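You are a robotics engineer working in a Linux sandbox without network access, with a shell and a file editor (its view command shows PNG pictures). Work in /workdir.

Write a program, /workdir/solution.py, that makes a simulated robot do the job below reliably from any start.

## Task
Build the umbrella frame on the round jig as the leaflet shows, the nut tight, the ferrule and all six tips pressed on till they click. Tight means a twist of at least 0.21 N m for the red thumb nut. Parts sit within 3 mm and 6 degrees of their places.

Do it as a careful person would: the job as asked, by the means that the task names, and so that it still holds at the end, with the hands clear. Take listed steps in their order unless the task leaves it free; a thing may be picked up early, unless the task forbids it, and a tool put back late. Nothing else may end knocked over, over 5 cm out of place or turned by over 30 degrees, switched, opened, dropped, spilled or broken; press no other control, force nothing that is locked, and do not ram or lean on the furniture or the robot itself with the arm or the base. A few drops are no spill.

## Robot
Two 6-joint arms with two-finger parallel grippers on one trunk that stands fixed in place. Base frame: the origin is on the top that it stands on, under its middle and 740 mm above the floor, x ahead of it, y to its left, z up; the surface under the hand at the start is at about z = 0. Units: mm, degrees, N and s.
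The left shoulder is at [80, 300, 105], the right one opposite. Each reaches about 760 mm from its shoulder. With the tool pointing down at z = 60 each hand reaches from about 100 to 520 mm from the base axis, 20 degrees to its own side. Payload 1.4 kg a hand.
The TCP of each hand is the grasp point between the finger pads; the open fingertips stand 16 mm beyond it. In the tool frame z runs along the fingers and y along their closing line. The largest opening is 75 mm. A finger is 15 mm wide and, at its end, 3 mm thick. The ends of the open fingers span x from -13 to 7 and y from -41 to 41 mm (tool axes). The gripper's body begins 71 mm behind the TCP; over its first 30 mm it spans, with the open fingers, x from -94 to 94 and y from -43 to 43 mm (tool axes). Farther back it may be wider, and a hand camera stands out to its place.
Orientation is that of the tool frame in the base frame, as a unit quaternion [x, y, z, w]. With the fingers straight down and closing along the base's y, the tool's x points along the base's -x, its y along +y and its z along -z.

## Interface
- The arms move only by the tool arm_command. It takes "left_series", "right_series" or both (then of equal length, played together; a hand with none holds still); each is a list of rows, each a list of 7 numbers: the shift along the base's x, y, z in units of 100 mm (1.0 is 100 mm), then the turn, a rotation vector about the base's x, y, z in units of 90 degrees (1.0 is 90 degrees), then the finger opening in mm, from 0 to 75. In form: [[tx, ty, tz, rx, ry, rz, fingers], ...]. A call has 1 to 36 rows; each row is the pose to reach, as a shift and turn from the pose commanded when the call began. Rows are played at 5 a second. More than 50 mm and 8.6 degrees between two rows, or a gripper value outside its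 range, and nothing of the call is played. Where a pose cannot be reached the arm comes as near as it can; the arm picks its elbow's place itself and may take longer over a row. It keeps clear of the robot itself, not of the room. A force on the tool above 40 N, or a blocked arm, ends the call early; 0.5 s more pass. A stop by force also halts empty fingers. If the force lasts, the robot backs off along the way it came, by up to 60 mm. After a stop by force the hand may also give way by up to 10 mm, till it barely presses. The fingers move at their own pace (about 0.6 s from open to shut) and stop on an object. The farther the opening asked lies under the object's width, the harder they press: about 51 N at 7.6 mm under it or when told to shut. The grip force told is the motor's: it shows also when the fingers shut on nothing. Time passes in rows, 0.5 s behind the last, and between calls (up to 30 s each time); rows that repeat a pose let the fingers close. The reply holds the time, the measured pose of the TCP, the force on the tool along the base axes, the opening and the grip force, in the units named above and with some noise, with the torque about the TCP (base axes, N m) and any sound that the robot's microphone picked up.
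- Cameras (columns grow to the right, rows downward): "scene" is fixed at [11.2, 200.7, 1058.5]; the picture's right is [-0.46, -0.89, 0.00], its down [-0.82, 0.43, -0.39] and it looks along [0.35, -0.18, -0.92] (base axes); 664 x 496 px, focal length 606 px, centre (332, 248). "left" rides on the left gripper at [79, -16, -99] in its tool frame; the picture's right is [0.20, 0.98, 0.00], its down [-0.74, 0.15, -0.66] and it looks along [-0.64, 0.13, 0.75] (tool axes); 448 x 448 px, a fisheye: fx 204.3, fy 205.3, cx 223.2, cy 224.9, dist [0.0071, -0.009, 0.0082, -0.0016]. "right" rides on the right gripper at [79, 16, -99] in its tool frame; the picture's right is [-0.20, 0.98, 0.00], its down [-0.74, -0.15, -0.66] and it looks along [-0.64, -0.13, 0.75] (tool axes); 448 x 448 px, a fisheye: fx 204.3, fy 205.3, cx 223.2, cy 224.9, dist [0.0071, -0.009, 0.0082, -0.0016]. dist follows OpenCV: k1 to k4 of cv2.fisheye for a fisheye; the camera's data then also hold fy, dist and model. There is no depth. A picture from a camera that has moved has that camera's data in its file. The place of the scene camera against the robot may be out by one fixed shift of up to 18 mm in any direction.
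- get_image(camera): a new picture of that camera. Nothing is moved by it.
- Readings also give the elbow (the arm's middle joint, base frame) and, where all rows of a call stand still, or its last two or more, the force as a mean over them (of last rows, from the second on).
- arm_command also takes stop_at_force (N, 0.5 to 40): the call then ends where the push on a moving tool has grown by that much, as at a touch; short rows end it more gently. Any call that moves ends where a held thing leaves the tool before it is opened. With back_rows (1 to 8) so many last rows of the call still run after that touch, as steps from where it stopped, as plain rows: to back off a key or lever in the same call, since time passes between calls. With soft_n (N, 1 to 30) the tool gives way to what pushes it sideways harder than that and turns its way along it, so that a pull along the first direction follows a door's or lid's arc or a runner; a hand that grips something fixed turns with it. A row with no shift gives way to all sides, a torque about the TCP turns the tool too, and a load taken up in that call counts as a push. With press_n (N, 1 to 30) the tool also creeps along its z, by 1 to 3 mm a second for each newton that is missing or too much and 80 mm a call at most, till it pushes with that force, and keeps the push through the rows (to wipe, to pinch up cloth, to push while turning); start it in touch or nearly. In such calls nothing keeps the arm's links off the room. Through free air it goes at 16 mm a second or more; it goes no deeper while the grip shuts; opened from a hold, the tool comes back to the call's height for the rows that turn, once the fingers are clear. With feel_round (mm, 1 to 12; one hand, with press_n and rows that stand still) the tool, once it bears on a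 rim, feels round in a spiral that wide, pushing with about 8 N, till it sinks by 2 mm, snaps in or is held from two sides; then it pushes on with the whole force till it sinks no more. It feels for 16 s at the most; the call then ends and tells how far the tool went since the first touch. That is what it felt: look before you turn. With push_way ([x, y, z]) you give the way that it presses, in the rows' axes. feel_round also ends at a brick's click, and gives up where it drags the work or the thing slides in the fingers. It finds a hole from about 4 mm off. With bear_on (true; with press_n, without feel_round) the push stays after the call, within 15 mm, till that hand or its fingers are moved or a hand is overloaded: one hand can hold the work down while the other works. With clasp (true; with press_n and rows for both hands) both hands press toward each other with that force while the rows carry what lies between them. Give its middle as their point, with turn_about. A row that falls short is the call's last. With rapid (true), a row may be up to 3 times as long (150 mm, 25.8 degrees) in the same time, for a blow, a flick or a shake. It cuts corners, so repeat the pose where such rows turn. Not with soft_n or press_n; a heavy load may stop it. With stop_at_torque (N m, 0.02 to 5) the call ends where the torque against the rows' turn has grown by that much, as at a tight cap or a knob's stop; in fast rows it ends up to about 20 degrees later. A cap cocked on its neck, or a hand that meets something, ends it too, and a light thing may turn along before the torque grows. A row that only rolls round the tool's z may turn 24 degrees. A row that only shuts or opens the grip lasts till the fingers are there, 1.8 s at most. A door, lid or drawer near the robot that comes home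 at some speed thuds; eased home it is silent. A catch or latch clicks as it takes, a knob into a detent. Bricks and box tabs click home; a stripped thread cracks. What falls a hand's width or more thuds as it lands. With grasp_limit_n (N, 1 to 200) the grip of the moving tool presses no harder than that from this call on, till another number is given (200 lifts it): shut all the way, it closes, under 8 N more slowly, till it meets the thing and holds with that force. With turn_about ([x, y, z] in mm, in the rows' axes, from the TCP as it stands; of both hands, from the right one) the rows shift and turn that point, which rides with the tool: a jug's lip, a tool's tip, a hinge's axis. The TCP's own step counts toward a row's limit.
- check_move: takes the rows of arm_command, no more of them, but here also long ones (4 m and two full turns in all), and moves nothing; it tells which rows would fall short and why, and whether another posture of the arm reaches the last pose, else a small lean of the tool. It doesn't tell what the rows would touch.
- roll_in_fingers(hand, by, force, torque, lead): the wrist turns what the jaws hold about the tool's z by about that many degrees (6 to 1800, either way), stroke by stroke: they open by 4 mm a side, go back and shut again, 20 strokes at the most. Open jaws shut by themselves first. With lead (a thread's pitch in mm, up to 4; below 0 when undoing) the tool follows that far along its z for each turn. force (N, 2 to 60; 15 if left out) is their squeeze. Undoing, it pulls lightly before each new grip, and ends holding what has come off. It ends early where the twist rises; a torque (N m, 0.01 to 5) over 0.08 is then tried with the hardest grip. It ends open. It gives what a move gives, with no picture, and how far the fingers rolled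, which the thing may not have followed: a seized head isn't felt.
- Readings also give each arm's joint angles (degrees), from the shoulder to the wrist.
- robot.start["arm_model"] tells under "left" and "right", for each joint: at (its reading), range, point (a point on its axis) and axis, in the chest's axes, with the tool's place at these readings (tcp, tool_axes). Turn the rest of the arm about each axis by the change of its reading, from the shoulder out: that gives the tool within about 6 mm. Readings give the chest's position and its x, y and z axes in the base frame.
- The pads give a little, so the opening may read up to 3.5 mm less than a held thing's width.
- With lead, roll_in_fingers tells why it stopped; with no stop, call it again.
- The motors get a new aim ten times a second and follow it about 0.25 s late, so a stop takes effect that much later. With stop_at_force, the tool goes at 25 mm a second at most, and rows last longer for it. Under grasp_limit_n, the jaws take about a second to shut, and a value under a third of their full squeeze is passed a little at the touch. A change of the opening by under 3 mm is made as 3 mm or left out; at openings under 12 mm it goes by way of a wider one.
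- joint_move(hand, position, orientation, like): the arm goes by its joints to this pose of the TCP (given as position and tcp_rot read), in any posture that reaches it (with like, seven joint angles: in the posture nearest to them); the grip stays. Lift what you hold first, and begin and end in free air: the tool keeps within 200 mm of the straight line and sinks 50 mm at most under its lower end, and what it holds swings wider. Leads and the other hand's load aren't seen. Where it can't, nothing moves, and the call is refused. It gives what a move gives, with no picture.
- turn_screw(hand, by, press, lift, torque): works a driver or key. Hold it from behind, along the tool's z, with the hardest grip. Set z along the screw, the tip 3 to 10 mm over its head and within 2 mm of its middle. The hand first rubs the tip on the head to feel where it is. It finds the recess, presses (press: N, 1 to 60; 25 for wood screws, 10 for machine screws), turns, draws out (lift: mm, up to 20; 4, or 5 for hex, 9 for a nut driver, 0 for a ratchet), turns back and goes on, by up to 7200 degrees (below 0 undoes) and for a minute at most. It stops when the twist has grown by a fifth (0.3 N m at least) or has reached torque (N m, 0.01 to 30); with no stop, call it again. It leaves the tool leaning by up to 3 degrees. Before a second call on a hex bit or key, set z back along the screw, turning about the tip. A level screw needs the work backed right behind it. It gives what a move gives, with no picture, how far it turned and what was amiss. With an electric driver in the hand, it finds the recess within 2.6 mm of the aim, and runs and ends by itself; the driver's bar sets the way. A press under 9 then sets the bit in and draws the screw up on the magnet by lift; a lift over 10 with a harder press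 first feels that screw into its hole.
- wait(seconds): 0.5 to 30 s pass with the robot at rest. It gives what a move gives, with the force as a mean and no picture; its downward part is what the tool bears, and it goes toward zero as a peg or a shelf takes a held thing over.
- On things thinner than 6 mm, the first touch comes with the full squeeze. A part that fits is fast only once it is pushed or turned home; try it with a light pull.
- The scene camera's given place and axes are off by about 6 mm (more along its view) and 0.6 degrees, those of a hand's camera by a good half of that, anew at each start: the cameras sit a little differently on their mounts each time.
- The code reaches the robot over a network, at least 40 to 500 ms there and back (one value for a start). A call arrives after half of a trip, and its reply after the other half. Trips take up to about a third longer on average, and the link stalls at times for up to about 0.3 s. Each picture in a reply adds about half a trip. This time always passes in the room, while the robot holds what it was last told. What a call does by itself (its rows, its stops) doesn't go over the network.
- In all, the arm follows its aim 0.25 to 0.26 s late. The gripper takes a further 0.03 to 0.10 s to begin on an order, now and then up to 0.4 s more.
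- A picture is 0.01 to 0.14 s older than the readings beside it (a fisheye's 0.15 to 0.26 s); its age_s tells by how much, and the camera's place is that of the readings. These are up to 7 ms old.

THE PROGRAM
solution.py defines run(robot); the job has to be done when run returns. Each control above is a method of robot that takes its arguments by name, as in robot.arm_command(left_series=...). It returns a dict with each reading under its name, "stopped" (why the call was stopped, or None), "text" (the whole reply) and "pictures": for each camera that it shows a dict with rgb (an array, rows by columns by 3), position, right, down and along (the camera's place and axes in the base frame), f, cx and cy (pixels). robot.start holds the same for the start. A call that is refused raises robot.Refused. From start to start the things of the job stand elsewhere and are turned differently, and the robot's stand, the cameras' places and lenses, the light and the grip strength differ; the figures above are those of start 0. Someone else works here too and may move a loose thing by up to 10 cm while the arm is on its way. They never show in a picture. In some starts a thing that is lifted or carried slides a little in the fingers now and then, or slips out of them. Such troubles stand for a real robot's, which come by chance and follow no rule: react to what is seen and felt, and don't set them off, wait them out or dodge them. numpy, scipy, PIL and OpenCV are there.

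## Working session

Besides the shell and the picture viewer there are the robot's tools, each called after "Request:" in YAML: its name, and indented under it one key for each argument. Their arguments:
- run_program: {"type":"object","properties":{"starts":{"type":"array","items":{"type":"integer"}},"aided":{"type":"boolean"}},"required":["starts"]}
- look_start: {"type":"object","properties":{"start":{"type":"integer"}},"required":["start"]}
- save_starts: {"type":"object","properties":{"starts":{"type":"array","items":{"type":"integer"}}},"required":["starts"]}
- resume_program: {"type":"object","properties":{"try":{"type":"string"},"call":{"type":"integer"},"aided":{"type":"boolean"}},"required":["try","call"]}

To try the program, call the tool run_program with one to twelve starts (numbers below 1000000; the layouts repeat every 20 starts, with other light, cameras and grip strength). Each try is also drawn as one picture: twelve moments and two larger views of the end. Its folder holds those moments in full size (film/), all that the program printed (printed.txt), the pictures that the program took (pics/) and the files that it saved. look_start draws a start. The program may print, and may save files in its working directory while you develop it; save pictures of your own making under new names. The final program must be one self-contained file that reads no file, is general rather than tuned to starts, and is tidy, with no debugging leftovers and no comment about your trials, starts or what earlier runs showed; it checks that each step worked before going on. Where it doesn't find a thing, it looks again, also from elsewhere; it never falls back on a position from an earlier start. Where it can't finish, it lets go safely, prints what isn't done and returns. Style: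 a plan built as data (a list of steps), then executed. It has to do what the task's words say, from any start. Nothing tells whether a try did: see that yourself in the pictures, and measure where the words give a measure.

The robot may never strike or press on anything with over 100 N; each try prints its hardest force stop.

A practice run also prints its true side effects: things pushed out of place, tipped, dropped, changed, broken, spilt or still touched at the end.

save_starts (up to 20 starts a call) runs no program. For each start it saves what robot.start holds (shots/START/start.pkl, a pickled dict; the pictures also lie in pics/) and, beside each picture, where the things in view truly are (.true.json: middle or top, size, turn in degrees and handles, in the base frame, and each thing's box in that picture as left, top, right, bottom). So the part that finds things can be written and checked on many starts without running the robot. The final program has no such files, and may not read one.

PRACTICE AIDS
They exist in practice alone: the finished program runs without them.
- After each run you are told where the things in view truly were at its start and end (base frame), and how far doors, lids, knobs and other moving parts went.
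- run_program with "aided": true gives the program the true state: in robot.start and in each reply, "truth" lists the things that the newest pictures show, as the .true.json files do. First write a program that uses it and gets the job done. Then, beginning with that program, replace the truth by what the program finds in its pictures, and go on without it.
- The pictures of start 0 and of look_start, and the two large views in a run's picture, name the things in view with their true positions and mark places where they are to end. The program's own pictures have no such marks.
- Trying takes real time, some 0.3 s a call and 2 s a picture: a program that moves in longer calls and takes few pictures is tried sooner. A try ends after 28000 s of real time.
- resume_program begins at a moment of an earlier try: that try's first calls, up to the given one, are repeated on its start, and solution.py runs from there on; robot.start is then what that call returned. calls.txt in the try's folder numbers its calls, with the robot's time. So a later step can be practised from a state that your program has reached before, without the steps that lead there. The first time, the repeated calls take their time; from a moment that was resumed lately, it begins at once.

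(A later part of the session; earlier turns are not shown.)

```bash
cd /workdir && cat p5_see.py; cat build.sh tlog.py t3.py d1.py dev.py sim.py
```

```text
from p4_arm import *


# ---------------------------------------------------------------- finding things

# Lowest and highest brightness, redness and blueness against the table (logarithms), and the softness of these bounds.
COLOURS = {"black": [(-9, -0.22, 0.03), (-0.7, 0.02, 0.35), (0.3, 0.1, 0.12)],
           "blue": [(-9, -9, 0.4), (9, -0.25, 9), (1, 0.15, 0.2)],
           "cream": [(0.4, -0.12, -0.3), (9, 0.04, -0.06), (0.8, 0.1, 0.15)],
           "green": [(-9, -9, -0.15), (9, -0.25, 0.2), (1, 0.12, 0.1)],
           "red": [(-9, 0.55, -0.3), (9, 9, 0.3), (1, 0.25, 0.2)],
           "white": [(0.25, -0.2, 0.1), (9, 0, 0.3), (0.5, 0.1, 0.1)],
           "wood": [(-1.5, 0.1, -0.45), (0.1, 0.3, -0.13), (0.2, 0.1, 0.12)],
           "yellow": [(-9, -0.1, -9), (9, 0.35, -0.7), (1, 0.15, 0.3)]}


def grid(low, high, step, height=0.0):
    x, y = np.meshgrid(*(np.arange(a, b, step) for a, b in zip(low, high)), indexing="ij")
    return np.stack([x, y, np.full_like(x, height, float)], -1)


def view_quality(picture, points, blockers=()):
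    """How well the picture shows these points; zero where it does not."""
    eye = picture.world()[:3, 3]
    far = length(points - eye)
    steep = (eye[2] - points[..., 2]) / far
    seen = picture.inside(picture.project(points), 4) & (steep > 0.3) & (far < 520)
    for body in [*picture.robot, *blockers]:
        seen[seen] = ~body.hides(eye, points[seen], 2.5)
    return seen * (steep * 200 / np.maximum(far, 150)) ** 2


def tinted(picture, colour):
    """For each pixel, how much it has that colour."""
    if picture.tints is None:
        points = grid((0, -560), (700, 560), 14)
        weights = view_quality(picture, points)
        logs = np.log(picture.rgb.astype(np.float32) + 4)
        tints = np.stack([logs.mean(2), logs[..., 0] - logs[..., 1], logs[..., 2] - logs[..., 1]], -1)
        u, v = picture.project(points[weights > 0]).astype(int).T
        picture.tints = tints - np.median(tints[v, u] if len(u) > 20 else tints.reshape(-1, 3), 0)
    low, high, soft = np.array(COLOURS[colour], np.float32)
    return np.clip(1 - np.maximum(low - picture.tints, picture.tints - high) / soft, 0, 1).prod(2)


def chart(pictures, colour, low, high, step, height, blockers):
    """A map of a colour on a level plane: the sums over the pictures of its share times weight, and of the weight."""
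    points, coarse = grid(low, high, step, height), grid(np.add(low, step), np.add(high, step), 3 * step, height)
    total, weights = np.zeros((2,) + points.shape[:2], np.float32)
    for picture in pictures:
        weight = view_quality(picture, coarse, blockers).repeat(3, 0).repeat(3, 1)[:len(points), :points.shape[1]] ** 2
        pixels = np.zeros(points.shape[:2] + (2,), np.float32)
        pixels[weight > 0] = picture.project(points[weight > 0])
        total += weight * cv2.remap(tinted(picture, colour), pixels[..., 0], pixels[..., 1], cv2.INTER_LINEAR)
        weights += weight
    return total, weights


def footprint(shape, T, bore, step):
    """Masks of a shape from above and of the ground around it."""
    half = int(length(place(T, shape.points)[:, :2]).max() / step + 9 / step) + 2
    cells = grid([-half * step] * 2, [(half + 0.5) * step] * 2, step, -50)
    gaps = np.full(cells.shape[:2], np.inf)
    for planes, *_ in shape.solids:
        flat = place(T, shape.points[(shape.points @ planes[:, :3].T + planes[:, 3]).max(1) < 0.01])[:, :2]
        edges = ConvexHull(flat).equations
        gaps = np.minimum(gaps, (cells[..., :2] @ edges[:, :2].T + edges[:, 2]).max(2))
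    hole = length(cells[..., :2]) < bore
    return ((gaps < 0) & ~hole).astype(np.float32), ((gaps > 1.5) & (gaps < 8) | hole).astype(np.float32)


def suspects(kind, rest, pictures, low, high, floor, blockers, yaws=None):
    """Poses at which the colours suggest a thing of this kind, each with its score, the likeliest first."""
    extent = place(rest, kind.shape.points)
    size = np.ptp(extent, axis=0)
    step = 4.0 if size[:2].min() > 55 else 2.0
    height = floor + size[2] * (0.95 if kind.bore else 0.6 if step < 4 else 0.4)
    area = np.subtract(low, size[0] / 2 + 10), np.add(high, size[0] / 2 + 10)
    total, weights = chart(pictures, kind.colour, *area, step, height, blockers)
    upright = abs(rest[2, 2]) > 0.9
    if upright and not kind.fold:
        yaws = [0]
    else:
        yaws = np.arange(*(yaws or (0, 360 / kind.fold if upright else 360)), min(20, 600 / size[0]))
    scores = []
    for yaw in yaws:
        means = [cv2.filter2D(total, -1, mask, borderType=cv2.BORDER_CONSTANT)
                 / (cv2.filter2D(weights, -1, mask, borderType=cv2.BORDER_CONSTANT) + 0.004 * mask.sum())
                 for mask in footprint(kind.shape, spin(Z, yaw) @ rest, kind.bore, step)]
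        scores.append(means[0] - means[1])
    best, score, places = np.argmax(scores, 0), np.max(scores, 0), grid(*area, step, floor)
    likely = (score > 0.15) & ((places[..., :2] >= low) & (places[..., :2] <= high)).all(2)
    best, score, places = best[likely], score[likely], places[likely]
    for body in blockers:
        probes = place(inverse(body.world()), places + 3 * Z)
        score[body.shape.distance(probes, np.zeros(len(probes)), 10) < 1.5] = 0
    while score.any():
        i = score.argmax()
        yield score[i], pose(places[i]) @ spin(Z, yaws[best[i]]) @ rest
        along = abs((places - places[i]) @ spin(Z, yaws[best[i]])[:3, :2])
        score[(along < size[:2] * 0.7 + 4).all(1)] = 0


def fit_on_top(part, picture, blockers, mm=4.0, degrees=8.0, reaches=(6, 4, 2, 2)):
    """Fits a thing that rests on a level top to one picture. Returns how well it matches."""
    stance = Frame(pose(part.middle()))
    part.hang(stance)
    sight = Sight(picture, part, [*picture.robot, *blockers])
    fit([sight], {stance: (mm, mm, 0.7, 0.3, 0.3, degrees)}, reaches)
    part.hang(None)
    return sight.match


def best_views(pictures, point, blockers, count):
    quality = np.array([view_quality(picture, point[None], blockers)[0] for picture in pictures])
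    return [pictures[i] for i in np.argsort(-quality)[:count] if quality[i] > 0.3 * quality.max()]


def confirm(kind, T, pictures, blockers):
    """The part near pose T that suits the best views, and how well it does."""
    tries = [(0, Part(kind, T))]
    middle = tries[0][1].middle()
    views = best_views(pictures, middle, blockers, 3)
    for turn in (0, 180)[:2 if kind in (RIB, TIP, FERRULE) else 1] if views else ():
        parts = [Part(kind, pose(middle) @ spin(Z, turn) @ pose(-middle) @ T) for _ in views]
        matches = [fit_on_top(part, view, blockers) for part, view in zip(parts, views)]
        tries.append((np.mean(sorted(matches)[-2:]), parts[int(np.argmax(matches * 0.9 ** np.arange(len(views))))]))
    return max(tries, key=lambda entry: entry[0])


def candidates(kind, pictures, blockers, low=(20, -500), high=(680, 520), floor=0.0, yaws=None, count=4):
    """Parts of that kind in the pictures, each with its match, the likeliest first."""
    found = [(score, *confirm(kind, T, pictures, blockers)) for score, T in
             itertools.islice(suspects(kind, kind.rest, pictures, low, high, floor, blockers, yaws), count)]
    return [entry[1:] for entry in sorted(found, key=lambda entry: -entry[0] * entry[1] ** 2)]


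def find_leaflet(jig, pictures):
    tries, shape = [], leaflet_shape()
    for x, y in itertools.product((155, 175, 195), range(-140, 141, 35)):
        leaflet = Body(shape, shift(*jig.pose[:2, 3] + [x, y]))
        sights = [Sight(picture, leaflet, [picture.parent, jig]) for picture in pictures]
        fit(sights, {leaflet: (10, 25, 0.01, 0.01, 0.01, 2)}, (12, 7, 4))
        tries.append((np.mean([sight.match for sight in sights]), leaflet))
    return max(tries, key=lambda entry: entry[0])


def find_jig(picture, shape, yaws):
    """The jig as one picture shows it, with the share of its edges that were found."""
    total, weights = chart([picture], "green", (100, -400), (600, 300), 4.0, 9, ())
    radius = length(grid((-136, -136), (137, 137), 4.0))
    score = cv2.filter2D((total / (weights + 1e-9) - 0.4) * (weights > 0), -1,
                         (radius < 118) * 1.0 - (radius > 118) * (radius < 135), borderType=cv2.BORDER_CONSTANT)
    centre = grid((100, -400), (600, 300), 4.0)[np.unravel_index(score.argmax(), score.shape)]
    tries = []
    for yaw in yaws:
        jig = Body(shape, pose(centre) @ spin(Z, yaw))
        sight = Sight(picture, jig, [picture.parent])
        fit([sight], {jig: pose_spread(12, 3)}, (15, 11, 8, 5, 3, 2))
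        tries.append((sight.match, jig))
    return max(tries, key=lambda entry: entry[0])


def viewpoint(cell, arm, target, distance, elevation=75.0, turn=None, lean=0.0):
    """Joint angles that show the target from about that distance and elevation, and their cost.
    `turn` is the camera's heading against the arm's, and `lean` tilts the hand sideways."""
    turns, tilts, above, scale = (a.ravel() for a in np.meshgrid(
        np.arange(-110, 111, 10.0), np.arange(-30, 61, 7.5), (8, 18, 28, 38), (0.8, 0.9, 1, 1.15, 1.3, 1.5)))
    tools = spin(Z, heading(target - arm.shoulder) + turns) @ spin(Y, -tilts) @ spin(X, lean) @ spin(Y, 180)
    rays = (tools @ arm.mount @ spin(X, above))[:, :3, 2]
    tools[:, :3, 3] = target - rays * (distance * scale)[:, None] - (tools @ arm.mount)[:, :3, 3]
    q = arm.backward(tools)
    cost = (((np.degrees(np.arcsin(-rays[:, 2])) - elevation) / 15) ** 2 + ((scale - 1) / 0.2) ** 2
            + ((above - 25) / 15) ** 2 + (length(q - arm.goal) / 120 if turn is None else ((turns - turn) / 15) ** 2))
    order = np.flatnonzero(slack(q) > 5)
    order = order[np.argsort(cost[order])]
    for batch in np.array_split(order, len(order) // 60 + 1)[:30] if len(order) else ():
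        clear = batch[cell.clearance(arm, q[batch], arm.opening) > 18]
        if len(clear):
            return q[clear[0]], cost[clear[0]]
    return None, np.inf


# ---------------------------------------------------------------- calibration

MOUNT_SPREAD = pose_spread(0.4, 0.25)


def find_mount(arm, pictures):
    """Where the camera sits on the hand, from the outlines of the open fingers."""
    tries = []
    for start in [(0, 0, 0), (0, 5, 0), (0, -5, 0), (4, 0, 3), (-4, 0, -3)]:
        mount, fingers = Frame(shift(*start) @ arm.mount), Body(finger_outlines(75), np.eye(4))
        sights = [Sight(picture.copy(np.eye(4), mount), fingers) for picture in pictures]
        fit(sights, {mount: pose_spread(4, 0.3)}, (10, 6, 3, 2))
        tries.append((np.mean([sight.match for sight in sights]), mount.pose))
    match, mount = max(tries, key=lambda entry: entry[0])
    if match < 0.6:
        raise Setback(f"the {arm.name} camera does not show the fingers")
    return mount


def calibrate(cell, jig, samples):
    """Fits the trunk's lean, the arms' errors and the jig's place to the samples,
    each a picture with the jig's pose in its camera's frame."""
    data = []
    for arm in cell.arms:
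        own = [picture for picture in samples if picture.arm is arm]
        if own:
            q = np.array([picture.joints for picture in own])
            data.append((arm, q, error_terms(arm.side, q), inverse(np.array([samples[picture] for picture in own]))))

    def unpack(x):
        return (jig.pose @ shift(x[0], x[1]) @ spin(Z, x[2]), trunk_pose(TRUNK_GUESS + x[3:5] * TRUNK_SPREAD),
                [(ERROR_GUESS + y[6:] * ERROR_SPREAD, entry[0].seen_mount @ nudge(y[:6] * MOUNT_SPREAD))
                 for y, entry in zip(x[5:].reshape(len(data), -1), data)])

    def residuals(x):
        jig_pose, trunk, arms = unpack(x)
        misses = [motion(inverse(jig_pose @ cameras) @ trunk @ forward(arm.side, q + terms @ errors) @ mount)
                  for (errors, mount), (arm, q, terms, cameras) in zip(arms, data)]
        return np.r_[(np.concatenate(misses) / pose_spread(0.5, 0.12)).ravel(), x[3:] * 0.7]

    start = np.zeros(5 + len(data) * (6 + len(ERROR_GUESS)))
    rough = least_squares(residuals, start, max_nfev=10).x
    result = least_squares(residuals, rough, loss="soft_l1", f_scale=2, max_nfev=20)
    jig.pose, cell.trunk, arms = unpack(result.x)
    for (errors, mount), (arm, *_) in zip(arms, data):
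        arm.goal = arm.goal + error_terms(arm.side, arm.goal) @ (errors - arm.errors)
        arm.errors, arm.mount = errors, mount
    for arm in cell.arms:
        arm.sense()
    for picture in cell.pictures:
        arm = picture.arm
        picture.pose, picture.parent.pose = arm.mount, arm.forward(arm.true_joints(picture.joints))
        picture.tints = None
    return result


def rise(arm):
    """Lifts the hand straight off the things around it, tilting it as far as the arm needs."""
    start = arm.aim()
    for tilt in range(10, 50, 2):
        top = shift(z=200 - start[2, 3]) @ start @ spin(Y, -tilt)
        if slack(arm.backward(top)) > 8:
            return arm.glide(top, mm=20)
    raise Setback(f"the {arm.name} arm cannot rise")


def park(arm):
    arm.travel(np.array([-15, -15, 85, 80, 90, 0.0]))


def look_at(cell, arm, target, distance, **how):
    """A picture of the target, or None if the arm has no view of it."""
    q = viewpoint(cell, arm, np.asarray(target, float), distance, **how)[0]
    if q is not None:
        arm.travel(q)
        cell.pictures.append(arm.picture())
        return cell.pictures[-1]


JIG_VIEWS = [(0, 55, 0, 330), (-60, 55, 0, 290), (-25, 45, 20, 300), (25, 70, -20, 290), (65, 55, 0, 290), (0, 40, 0, 300)]
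TABLE_VIEWS = [(130, 100), (250, 380), (480, 380), (560, 230), (300, 170)]


def survey(cell):
    unknown = Shape().solid(corners((-20, 800), (-800, 800), (0, 45))).solid(corners((180, 520), (-280, 200), (0, 125)))
    unknown.solid(corners((320, 520), (170, 520), (0, 155)))
    unknown.solid(np.r_[corners((460, 800), (-400, 300), (0,)), corners((590, 800), (-400, 300), (320,))])
    unknown = Body(unknown, np.eye(4))
    for arm in cell.arms:
        rise(arm)
    cell.bodies.append(unknown)
    for arm in cell.arms:
        park(arm)
    jig, samples = Body(jig_shape(), shift(350, -40)), {}
    for arm in cell.right, cell.left:
        for turn, elevation, lean, distance in JIG_VIEWS:
            picture = look_at(cell, arm, jig.pose[:3, 3] + 30 * Z, distance, elevation=elevation, turn=turn, lean=lean)
            if picture:
                yaws = heading(jig.pose[:, 0]) + np.array([-4, 0, 4]) if samples else np.arange(0, 60, 5)
                match, seen = find_jig(picture, jig.shape, yaws)
                if not samples:
                    jig.pose = shift(*seen.pose[:2, 3]) @ spin(Z, heading(seen.pose[:, 0]))
                if match > 0.8:
                    samples[picture] = inverse(picture.world()) @ seen.pose
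                    calibrate(cell, jig, samples)
        arm.seen_mount = find_mount(arm, [picture for picture in cell.pictures if picture.arm is arm])
        calibrate(cell, jig, samples)
        for x, y in TABLE_VIEWS:
            look_at(cell, arm, (x, -arm.side * y, 0), 280)
        park(arm)
    return jig, samples, unknown


def refine_calibration(cell, jig, samples):
    for picture in cell.pictures:
        seen = Body(jig.shape, jig.pose)
        sight = Sight(picture, seen, [picture.parent])
        if sight.select({}) > 300 and picture.inside(picture.project(jig.pose[:3, 3]), 70):
            fit([sight], {seen: pose_spread(5, 1)}, (6, 4, 2, 2))
            if sight.match > 0.8:
                samples[picture] = inverse(picture.world()) @ seen.pose
    return calibrate(cell, jig, samples)
#!/bin/bash
# usage: [ALARM=s] build.sh file... ; concatenates into solution.py, dropping local imports; adds a watchdog unless ALARM=0
cat "$@" | ALARM=${ALARM:-900} python3 -c "
import sys,re,os
out=[];skip=False
for l in sys.stdin:
    if l.startswith(\"if __name__\"): skip=True; continue
    if skip and (l.startswith(' ') or not l.strip()): continue
    skip=False
    if re.match(r'from (kin|ex|p\d\w*) import',l): continue
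    out.append(l)
a=int(os.environ['ALARM'])
if a: out.append('''

import signal as _signal
def _late(*a): raise SystemExit('watchdog')
_signal.signal(_signal.SIGALRM,_late); _signal.alarm(%d)
'''%a)
open('/workdir/solution.py','w').write(''.join(out))"
import pickle,time
LOG=[]
_play=Arm.play
def play(self,path,**o):
    q0=self.read_joints(); c0=backward(self.side,self.commanded)
    r=_play(self,path,**o)
    LOG.append(dict(arm=self.name,q0=q0,c0=c0,path=path-error_terms(self.side,path)@self.errors+self.bias,c1=backward(self.side,self.commanded),q1=self.read_joints(),r=r,F=self.reading('ft_force'),M=self.reading('moment')))
    return r
Arm.play=play
def dump_survey(cell,jig,name='survey.pkl',**more):
    pickle.dump(dict(jig=jig.pose,trunk=cell.trunk,errors={a.name:(a.errors,a.mount,a.seen_mount) for a in cell.arms},log=LOG,**more,pics=[dict(arm=p.arm.name,q=p.joints,rgb=p.rgb,f=p.focal[0],fy=p.focal[1],cx=p.centre[0],cy=p.centre[1],dist=p.dist,mount=p.pose,tool=p.parent.pose) for p in cell.pictures]),open(name,'wb'))
import pickle,time
LOG=[]
_play=Arm.play
def play(self,path,**o):
    q0=self.read_joints(); c0=backward(self.side,self.commanded)
    r=_play(self,path,**o)
    LOG.append(dict(arm=self.name,q0=q0,c0=c0,path=path-error_terms(self.side,path)@self.errors+self.bias,c1=backward(self.side,self.commanded),q1=self.read_joints(),r=r,F=self.reading('ft_force'),M=self.reading('moment')))
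    return r
Arm.play=play
def dump_survey(cell,jig,name='survey.pkl',**more):
    pickle.dump(dict(jig=jig.pose,trunk=cell.trunk,errors={a.name:(a.errors,a.mount,a.seen_mount) for a in cell.arms},log=LOG,**more,pics=[dict(arm=p.arm.name,q=p.joints,rgb=p.rgb,f=p.focal[0],fy=p.focal[1],cx=p.centre[0],cy=p.centre[1],dist=p.dist,mount=p.pose,tool=p.parent.pose) for p in cell.pictures]),open(name,'wb'))
def run(robot):
    cv2.setNumThreads(1); t=time.time(); c=time.process_time()
    np.set_printoptions(suppress=True,linewidth=170)
    cell=Cell(robot); jig,samples,unknown=survey(cell); n=len(samples)
    r=refine_calibration(cell,jig,samples)
    print(n,len(samples),(r.fun[:6*len(samples)].reshape(-1,6).std(0)*pose_spread(.5,.12)).round(2),motion(jig.pose).round(1),turn_vector(cell.trunk).round(2))
    dump_survey(cell,jig)
    print('real %d cpu %d'%(time.time()-t,time.process_time()-c))
from dev import *
from p5_see import *
import sys
for run in sys.argv[1:]:
    c,jig=survey_data(run); t=time.time(); P=c.pictures[:22]
    m,leaf=find_leaflet(jig,P[0:6:2]+P[11:17:2]); print(run,'leaf %.2f'%m,leaf.pose[:2,3]-jig.pose[:2,3],'%.1f'%heading(leaf.pose[:,0])); B=[jig,leaf,c.stand]; line=''
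    for kind,yaws in ((RIB_RACK,(-90,90)),(TIP_RACK,(-180,0))):
        out=candidates(kind,P,B,yaws=yaws,count=2); rack=out[0][1]; B.append(rack); line+='%s %.2f '%(kind.name,out[0][0])
        k,fl,dy=(RIB,16,-90) if kind is RIB_RACK else (TIP,10,90); box=place(rack.pose,corners(*zip(*rack.shape.bounds))); y=heading(rack.pose[:,0])+dy
        out=candidates(k,P,B,box.min(0)[:2],box.max(0)[:2],fl,(y-4,y+9),7); 
        line+='[%s] '%' '.join('%.2f%s'%(m,'' if abs(wrap(heading(p.pose[:,0 if k is RIB else 2])-y))<10 else '!') for m,p in out); B+=[p for m,p in out[:6]]
    print('  ',line); line=''
    for kind in (WASHER,NUT,CROWN,SPACER,COVER,RUNNER,FERRULE):
        out=candidates(kind,P,B)
        line+='%s %s(%.0f %.0f) '%(kind.name,'/'.join('%.2f'%o[0] for o in out[:2]),*out[0][1].pose[:2,3]); B.append(out[0][1])
    print('  ',line,'%.1fs'%(time.time()-t))
from p4_arm import *
import pickle,glob,time
from montage import montage
np.set_printoptions(precision=2,suppress=True,linewidth=170)
def save(ims,cols,name='v/a.png'): cv2.imwrite('/workdir/'+name,montage([np.ascontiguousarray(i[:,:,::-1]) for i in ims],cols))
def crop(pic,box=None,k=2,gain=1.3):
    if box is None: box=(0,0,pic.rgb.shape[1],330)
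    x0,y0,x1,y1=box
    M=np.array([[k,0,-x0*k],[0,k,-y0*k]],float)
    im=cv2.warpAffine(pic.rgb,M,(int(round((x1-x0)*k)),int(round((y1-y0)*k))),flags=cv2.INTER_CUBIC)
    im=np.ascontiguousarray((255*(im/255.)**(1/gain)).astype(np.uint8))
    def dots(uv,col=(255,0,0),r=1):
        for u,v in np.atleast_2d(uv):
            if abs(u)<5000 and abs(v)<5000: cv2.circle(im,(int(round((u-x0)*k*16)),int(round((v-y0)*k*16))),int(r*16),col,-1,cv2.LINE_AA,4)
    return im,dots
def draw(sights,box=None,k=2,gain=1.3,r=1,text=None,on=None):
    pic=sights[0].picture
    for s in sights: s.search({},2); s.misses(np.zeros(len(s.points)),.8)
    if box=='auto':
        u=np.concatenate([s.pixels for s in (on or sights)]+[np.zeros((0,2))])
        if not len(u): u=np.array([[0,0],[448,448.]])
        c=(u.max(0)+u.min(0))/2; h=(u.max(0)-u.min(0)).max()/2+8
        box=(*(c-h),*(c+h)); k=k/(2*h)
    im,dots=crop(pic,box,k,gain)
    for s in sights:
        if r: dots(s.pixels[s.trust>0.12],(0,255,255),r); dots(s.pixels[s.trust<=0.12],(255,0,0),r)
    if text: cv2.putText(im,str(text),(3,18),0,.6,(255,255,0),2)
    return im
def rms(s): return np.sqrt(np.average(s.miss**2,weights=s.trust+1e-9)) if len(s.miss) else 0
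def load(run,name='log.pkl'): return pickle.load(open(f'/workdir/runs/{run}/{name}','rb'))
class Fake:
    class Refused(Exception): pass
    def __init__(s,n): s.start=pickle.load(open(f'/workdir/shots/{n}/start.pkl','rb'))
def survey_data(run,name='survey.pkl'):
    d=load(run,name); n=int(run.split('start')[1])%20
    c=Cell(Fake(n)); c.trunk=d['trunk']; c.n=n; c.d=d
    for a in c.arms: a.errors,a.mount,a.seen_mount=d['errors'][a.name]
    for p in d['pics']:
        pic=Picture(p,p['mount'],Body(hand_shape(75),p['tool'])); pic.arm=getattr(c,p['arm']); pic.joints=p['q']; pic.tints=None; a=pic.arm; o=c.other(a); qo=p.get('other',np.array([-15,-15,85,80,90,0.])); pic.robot=[pic.parent,Body(hand_shape(75),o.forward(qo)),c.stand]+[Body(sh,x.links(q)[k]) for x,q in ((a,p['q']),(o,qo)) for k,sh in LIMBS.items()]; c.pictures.append(pic)
    return c,Body(jig_shape(),d['jig'])
def truth(n):
    import json
    seen={}
    for f in sorted(glob.glob(f'/workdir/shots/{n%20}/pics/000_*.true.json')):
        for t in json.load(open(f))['things']: seen[t['name'],tuple(t['centre'])]=t
    return list(seen.values())
def plot(series,xr,yr,size=(280,220),title='',lines=False):
    im=np.full((size[1],size[0],3),255,np.uint8)
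    f=lambda x,y:(int((x-xr[0])/(xr[1]-xr[0])*size[0]),int((yr[1]-y)/(yr[1]-yr[0])*size[1]))
    cv2.line(im,f(xr[0],0),f(xr[1],0),(170,170,170)); cv2.line(im,f(0,yr[0]),f(0,yr[1]),(170,170,170)); cv2.rectangle(im,(0,0),(size[0]-1,size[1]-1),(0,0,0))
    for (x,y),col in zip(series,[(0,0,255),(0,170,0),(255,0,0),(0,0,0),(200,0,200),(200,150,0)]):
        P=[f(a,b) for a,b in zip(x,y)]
        for p in P: cv2.circle(im,p,2,col,-1)
        if lines: cv2.polylines(im,[np.array(P)],False,col)
    cv2.putText(im,title,(3,12),0,.4,(0,0,0)); return im
def bundle(make,P,pics,T,spread,blockers=(),reaches=(7,5,3,2,2,1.5),cam=(.6,.15),fixed=(),weight=1):
    """fit params P (dict name->value), body pose T and picture poses."""
    names=[k for k in P if k not in fixed]; P=dict(P); body=Body(make(**P),T.copy()); cams=[p.copy(p.pose,p.parent) for p in pics]; xs=np.zeros(len(names)+6+6*len(cams))
    pri=np.r_[np.full(len(names),2.),spread,np.tile(pose_spread(*cam),len(cams))].clip(1e-3)**-2
    for reach in reaches:
        body.shape=make(**P); S=[Sight(p,body,[p.parent,*blockers]) for p in cams]; var=[make(**{**P,k:P[k]+1e-4}) for k in names]; J=[]
        for i,s in enumerate(S):
            s.search({},reach); j=np.zeros((len(s.points),len(xs))); M=s.locate({}); eye=inverse(M)[:3,3]
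            for k,v in enumerate(var):
                pts=v.samples(eye)[0]
                if len(pts)==len(body.shape.samples(eye)[0]): j[:,k]=((s.picture.pixels(place(M,pts[s.index]))-s.pixels)*s.normals).sum(1)/1e-4
            for k in range(6):
                j[:,len(names)+k]=s.offsets({body:nudge(.01*np.eye(6)[k])})/.01; j[:,len(names)+6+6*i+k]=s.offsets({s.picture:nudge(.01*np.eye(6)[k])})/.01
            J.append(j)
        x=np.zeros(len(xs)); pull=np.r_[np.zeros(len(names)+6),np.ones(6*len(cams))]
        for sc in np.geomspace(reach*.7,max(reach*.25,.6),5):
            H=np.diag(pri); g=pri*(x+xs*pull)
            for s,j in zip(S,J):
                m,t=s.misses(j@x,sc); w=j.T*t/max(.5,sc)**2; H=H+w@j; g=g+w@m
            x=x-np.linalg.solve(H,g)
        xs+=x
        for k,n in enumerate(names): P[n]+=x[k]
        body.pose=body.pose@nudge(x[len(names):len(names)+6])
        for i,p in enumerate(cams): p.pose=p.pose@nudge(x[len(names)+6+6*i:][:6])
    body.shape=make(**P); sd=np.sqrt(np.diag(np.linalg.inv(H))); S=[Sight(p,body,[p.parent,*blockers]) for p in cams]
    print(' '.join(f'{n}={P[n]:.2f}({e:.2f})' for n,e in zip(names,sd)),'| at',body.pose[:3,3],'yaw %.1f'%heading(body.pose[:,0]),'axis',body.pose[:3,2])
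    return S,P
"""Offline stand-in that replays one fixed picture, to shake out coding errors."""
from dev import *
class Dry(Fake):
    def __init__(s,n):
        super().__init__(n); s.r=dict(s.start); s.T={h:pose(s.r[h+'_position'],Rotation.from_quat(s.r[h+'_tcp_rot']).as_matrix()) for h in('left','right')}
    def arm_command(s,**k):
        for h in s.T:
            if h+'_series' in k:
                rows=np.array(k[h+'_series']); P=np.array([pose(s.T[h][:3,3]+r[:3]*100,Rotation.from_rotvec(r[3:6]*90,degrees=True).as_matrix()@s.T[h][:3,:3]) for r in rows])
                m=motion(inverse(np.r_[[s.T[h]],P[:-1]])@P); assert length(m[:,:3]).max()<50 and length(m[:,3:]).max()<8.6 and len(rows)<=36
                s.T[h]=P[-1]; s.r[h+'_position']=P[-1][:3,3]; s.r[h+'_tcp_rot']=Rotation.from_matrix(P[-1][:3,:3]).as_quat(); s.r[h+'_grip_width']=rows[-1,6]
        s.r['stopped']=None; return dict(s.r)
    def get_image(s,camera): return {'pictures':{camera:s.start['pictures'][camera]}}
```

```bash
cd /workdir; ls runs; ls start0/pics; cat t4.py | head -80
```

```text
002_start1
003_start0
004_start9
005_start19
006_start19
007_start19
008_start0
008_start18
008_start3
009_start11
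009_start16
009_start5
009_start9
010_start0
010_start1
010_start11
010_start2
010_start3
010_start9
011_start0
011_start9
012_start0
012_start9
013_start9
014_start9
015_start9
000_left.json
000_left.png
000_right.json
000_right.png
000_scene.json
000_scene.png
def run(robot):
    cv2.setNumThreads(1)
    cell=Cell(robot); jig,samples,unknown=survey(cell); refine_calibration(cell,jig,samples)
    cell.bodies.remove(unknown)
    s=Shape().solid(corners((-20,800),(-800,800),(0,16))).rod((455,330,0),(455,330,155),10).rod((170,-178,0),(170,-178,32),20)
    s.solid(np.r_[corners((490,800),(-400,60),(0,)),corners((600,800),(-400,60),(300,))])
    cell.bodies+=[jig,Body(s,np.eye(4))]; tags=[]
    T={'left':[('shaft_top',455,330,130),('shaft_foot',455,330,45),('tips',455,200,16),('cover',352,232,4),('spacer',285,248,10),('washer',229,169,4),('nut',372,60,6),('crown',153,40,8)],
       'right':[('runner',170,-178,16),('ferrule',272,-217,8),('rib_head',215,-370,20),('rib_peg',250,-485,20),('rib_mid',268,-409,20),('boss',322,-95,40)]}
    for arm in cell.arms:
        for name,*P in T[arm.name]:
            for turn,el in ((0,85),(-70,50),(0,35),(70,50)):
                try: p=look_at(cell,arm,P,125,elevation=el,turn=turn)
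                except Setback as e: print(name,e); p=None
                if p: tags.append((name,P,len(cell.pictures)-1))
        park(arm)
    dump_survey(cell,jig,tags=tags)
```

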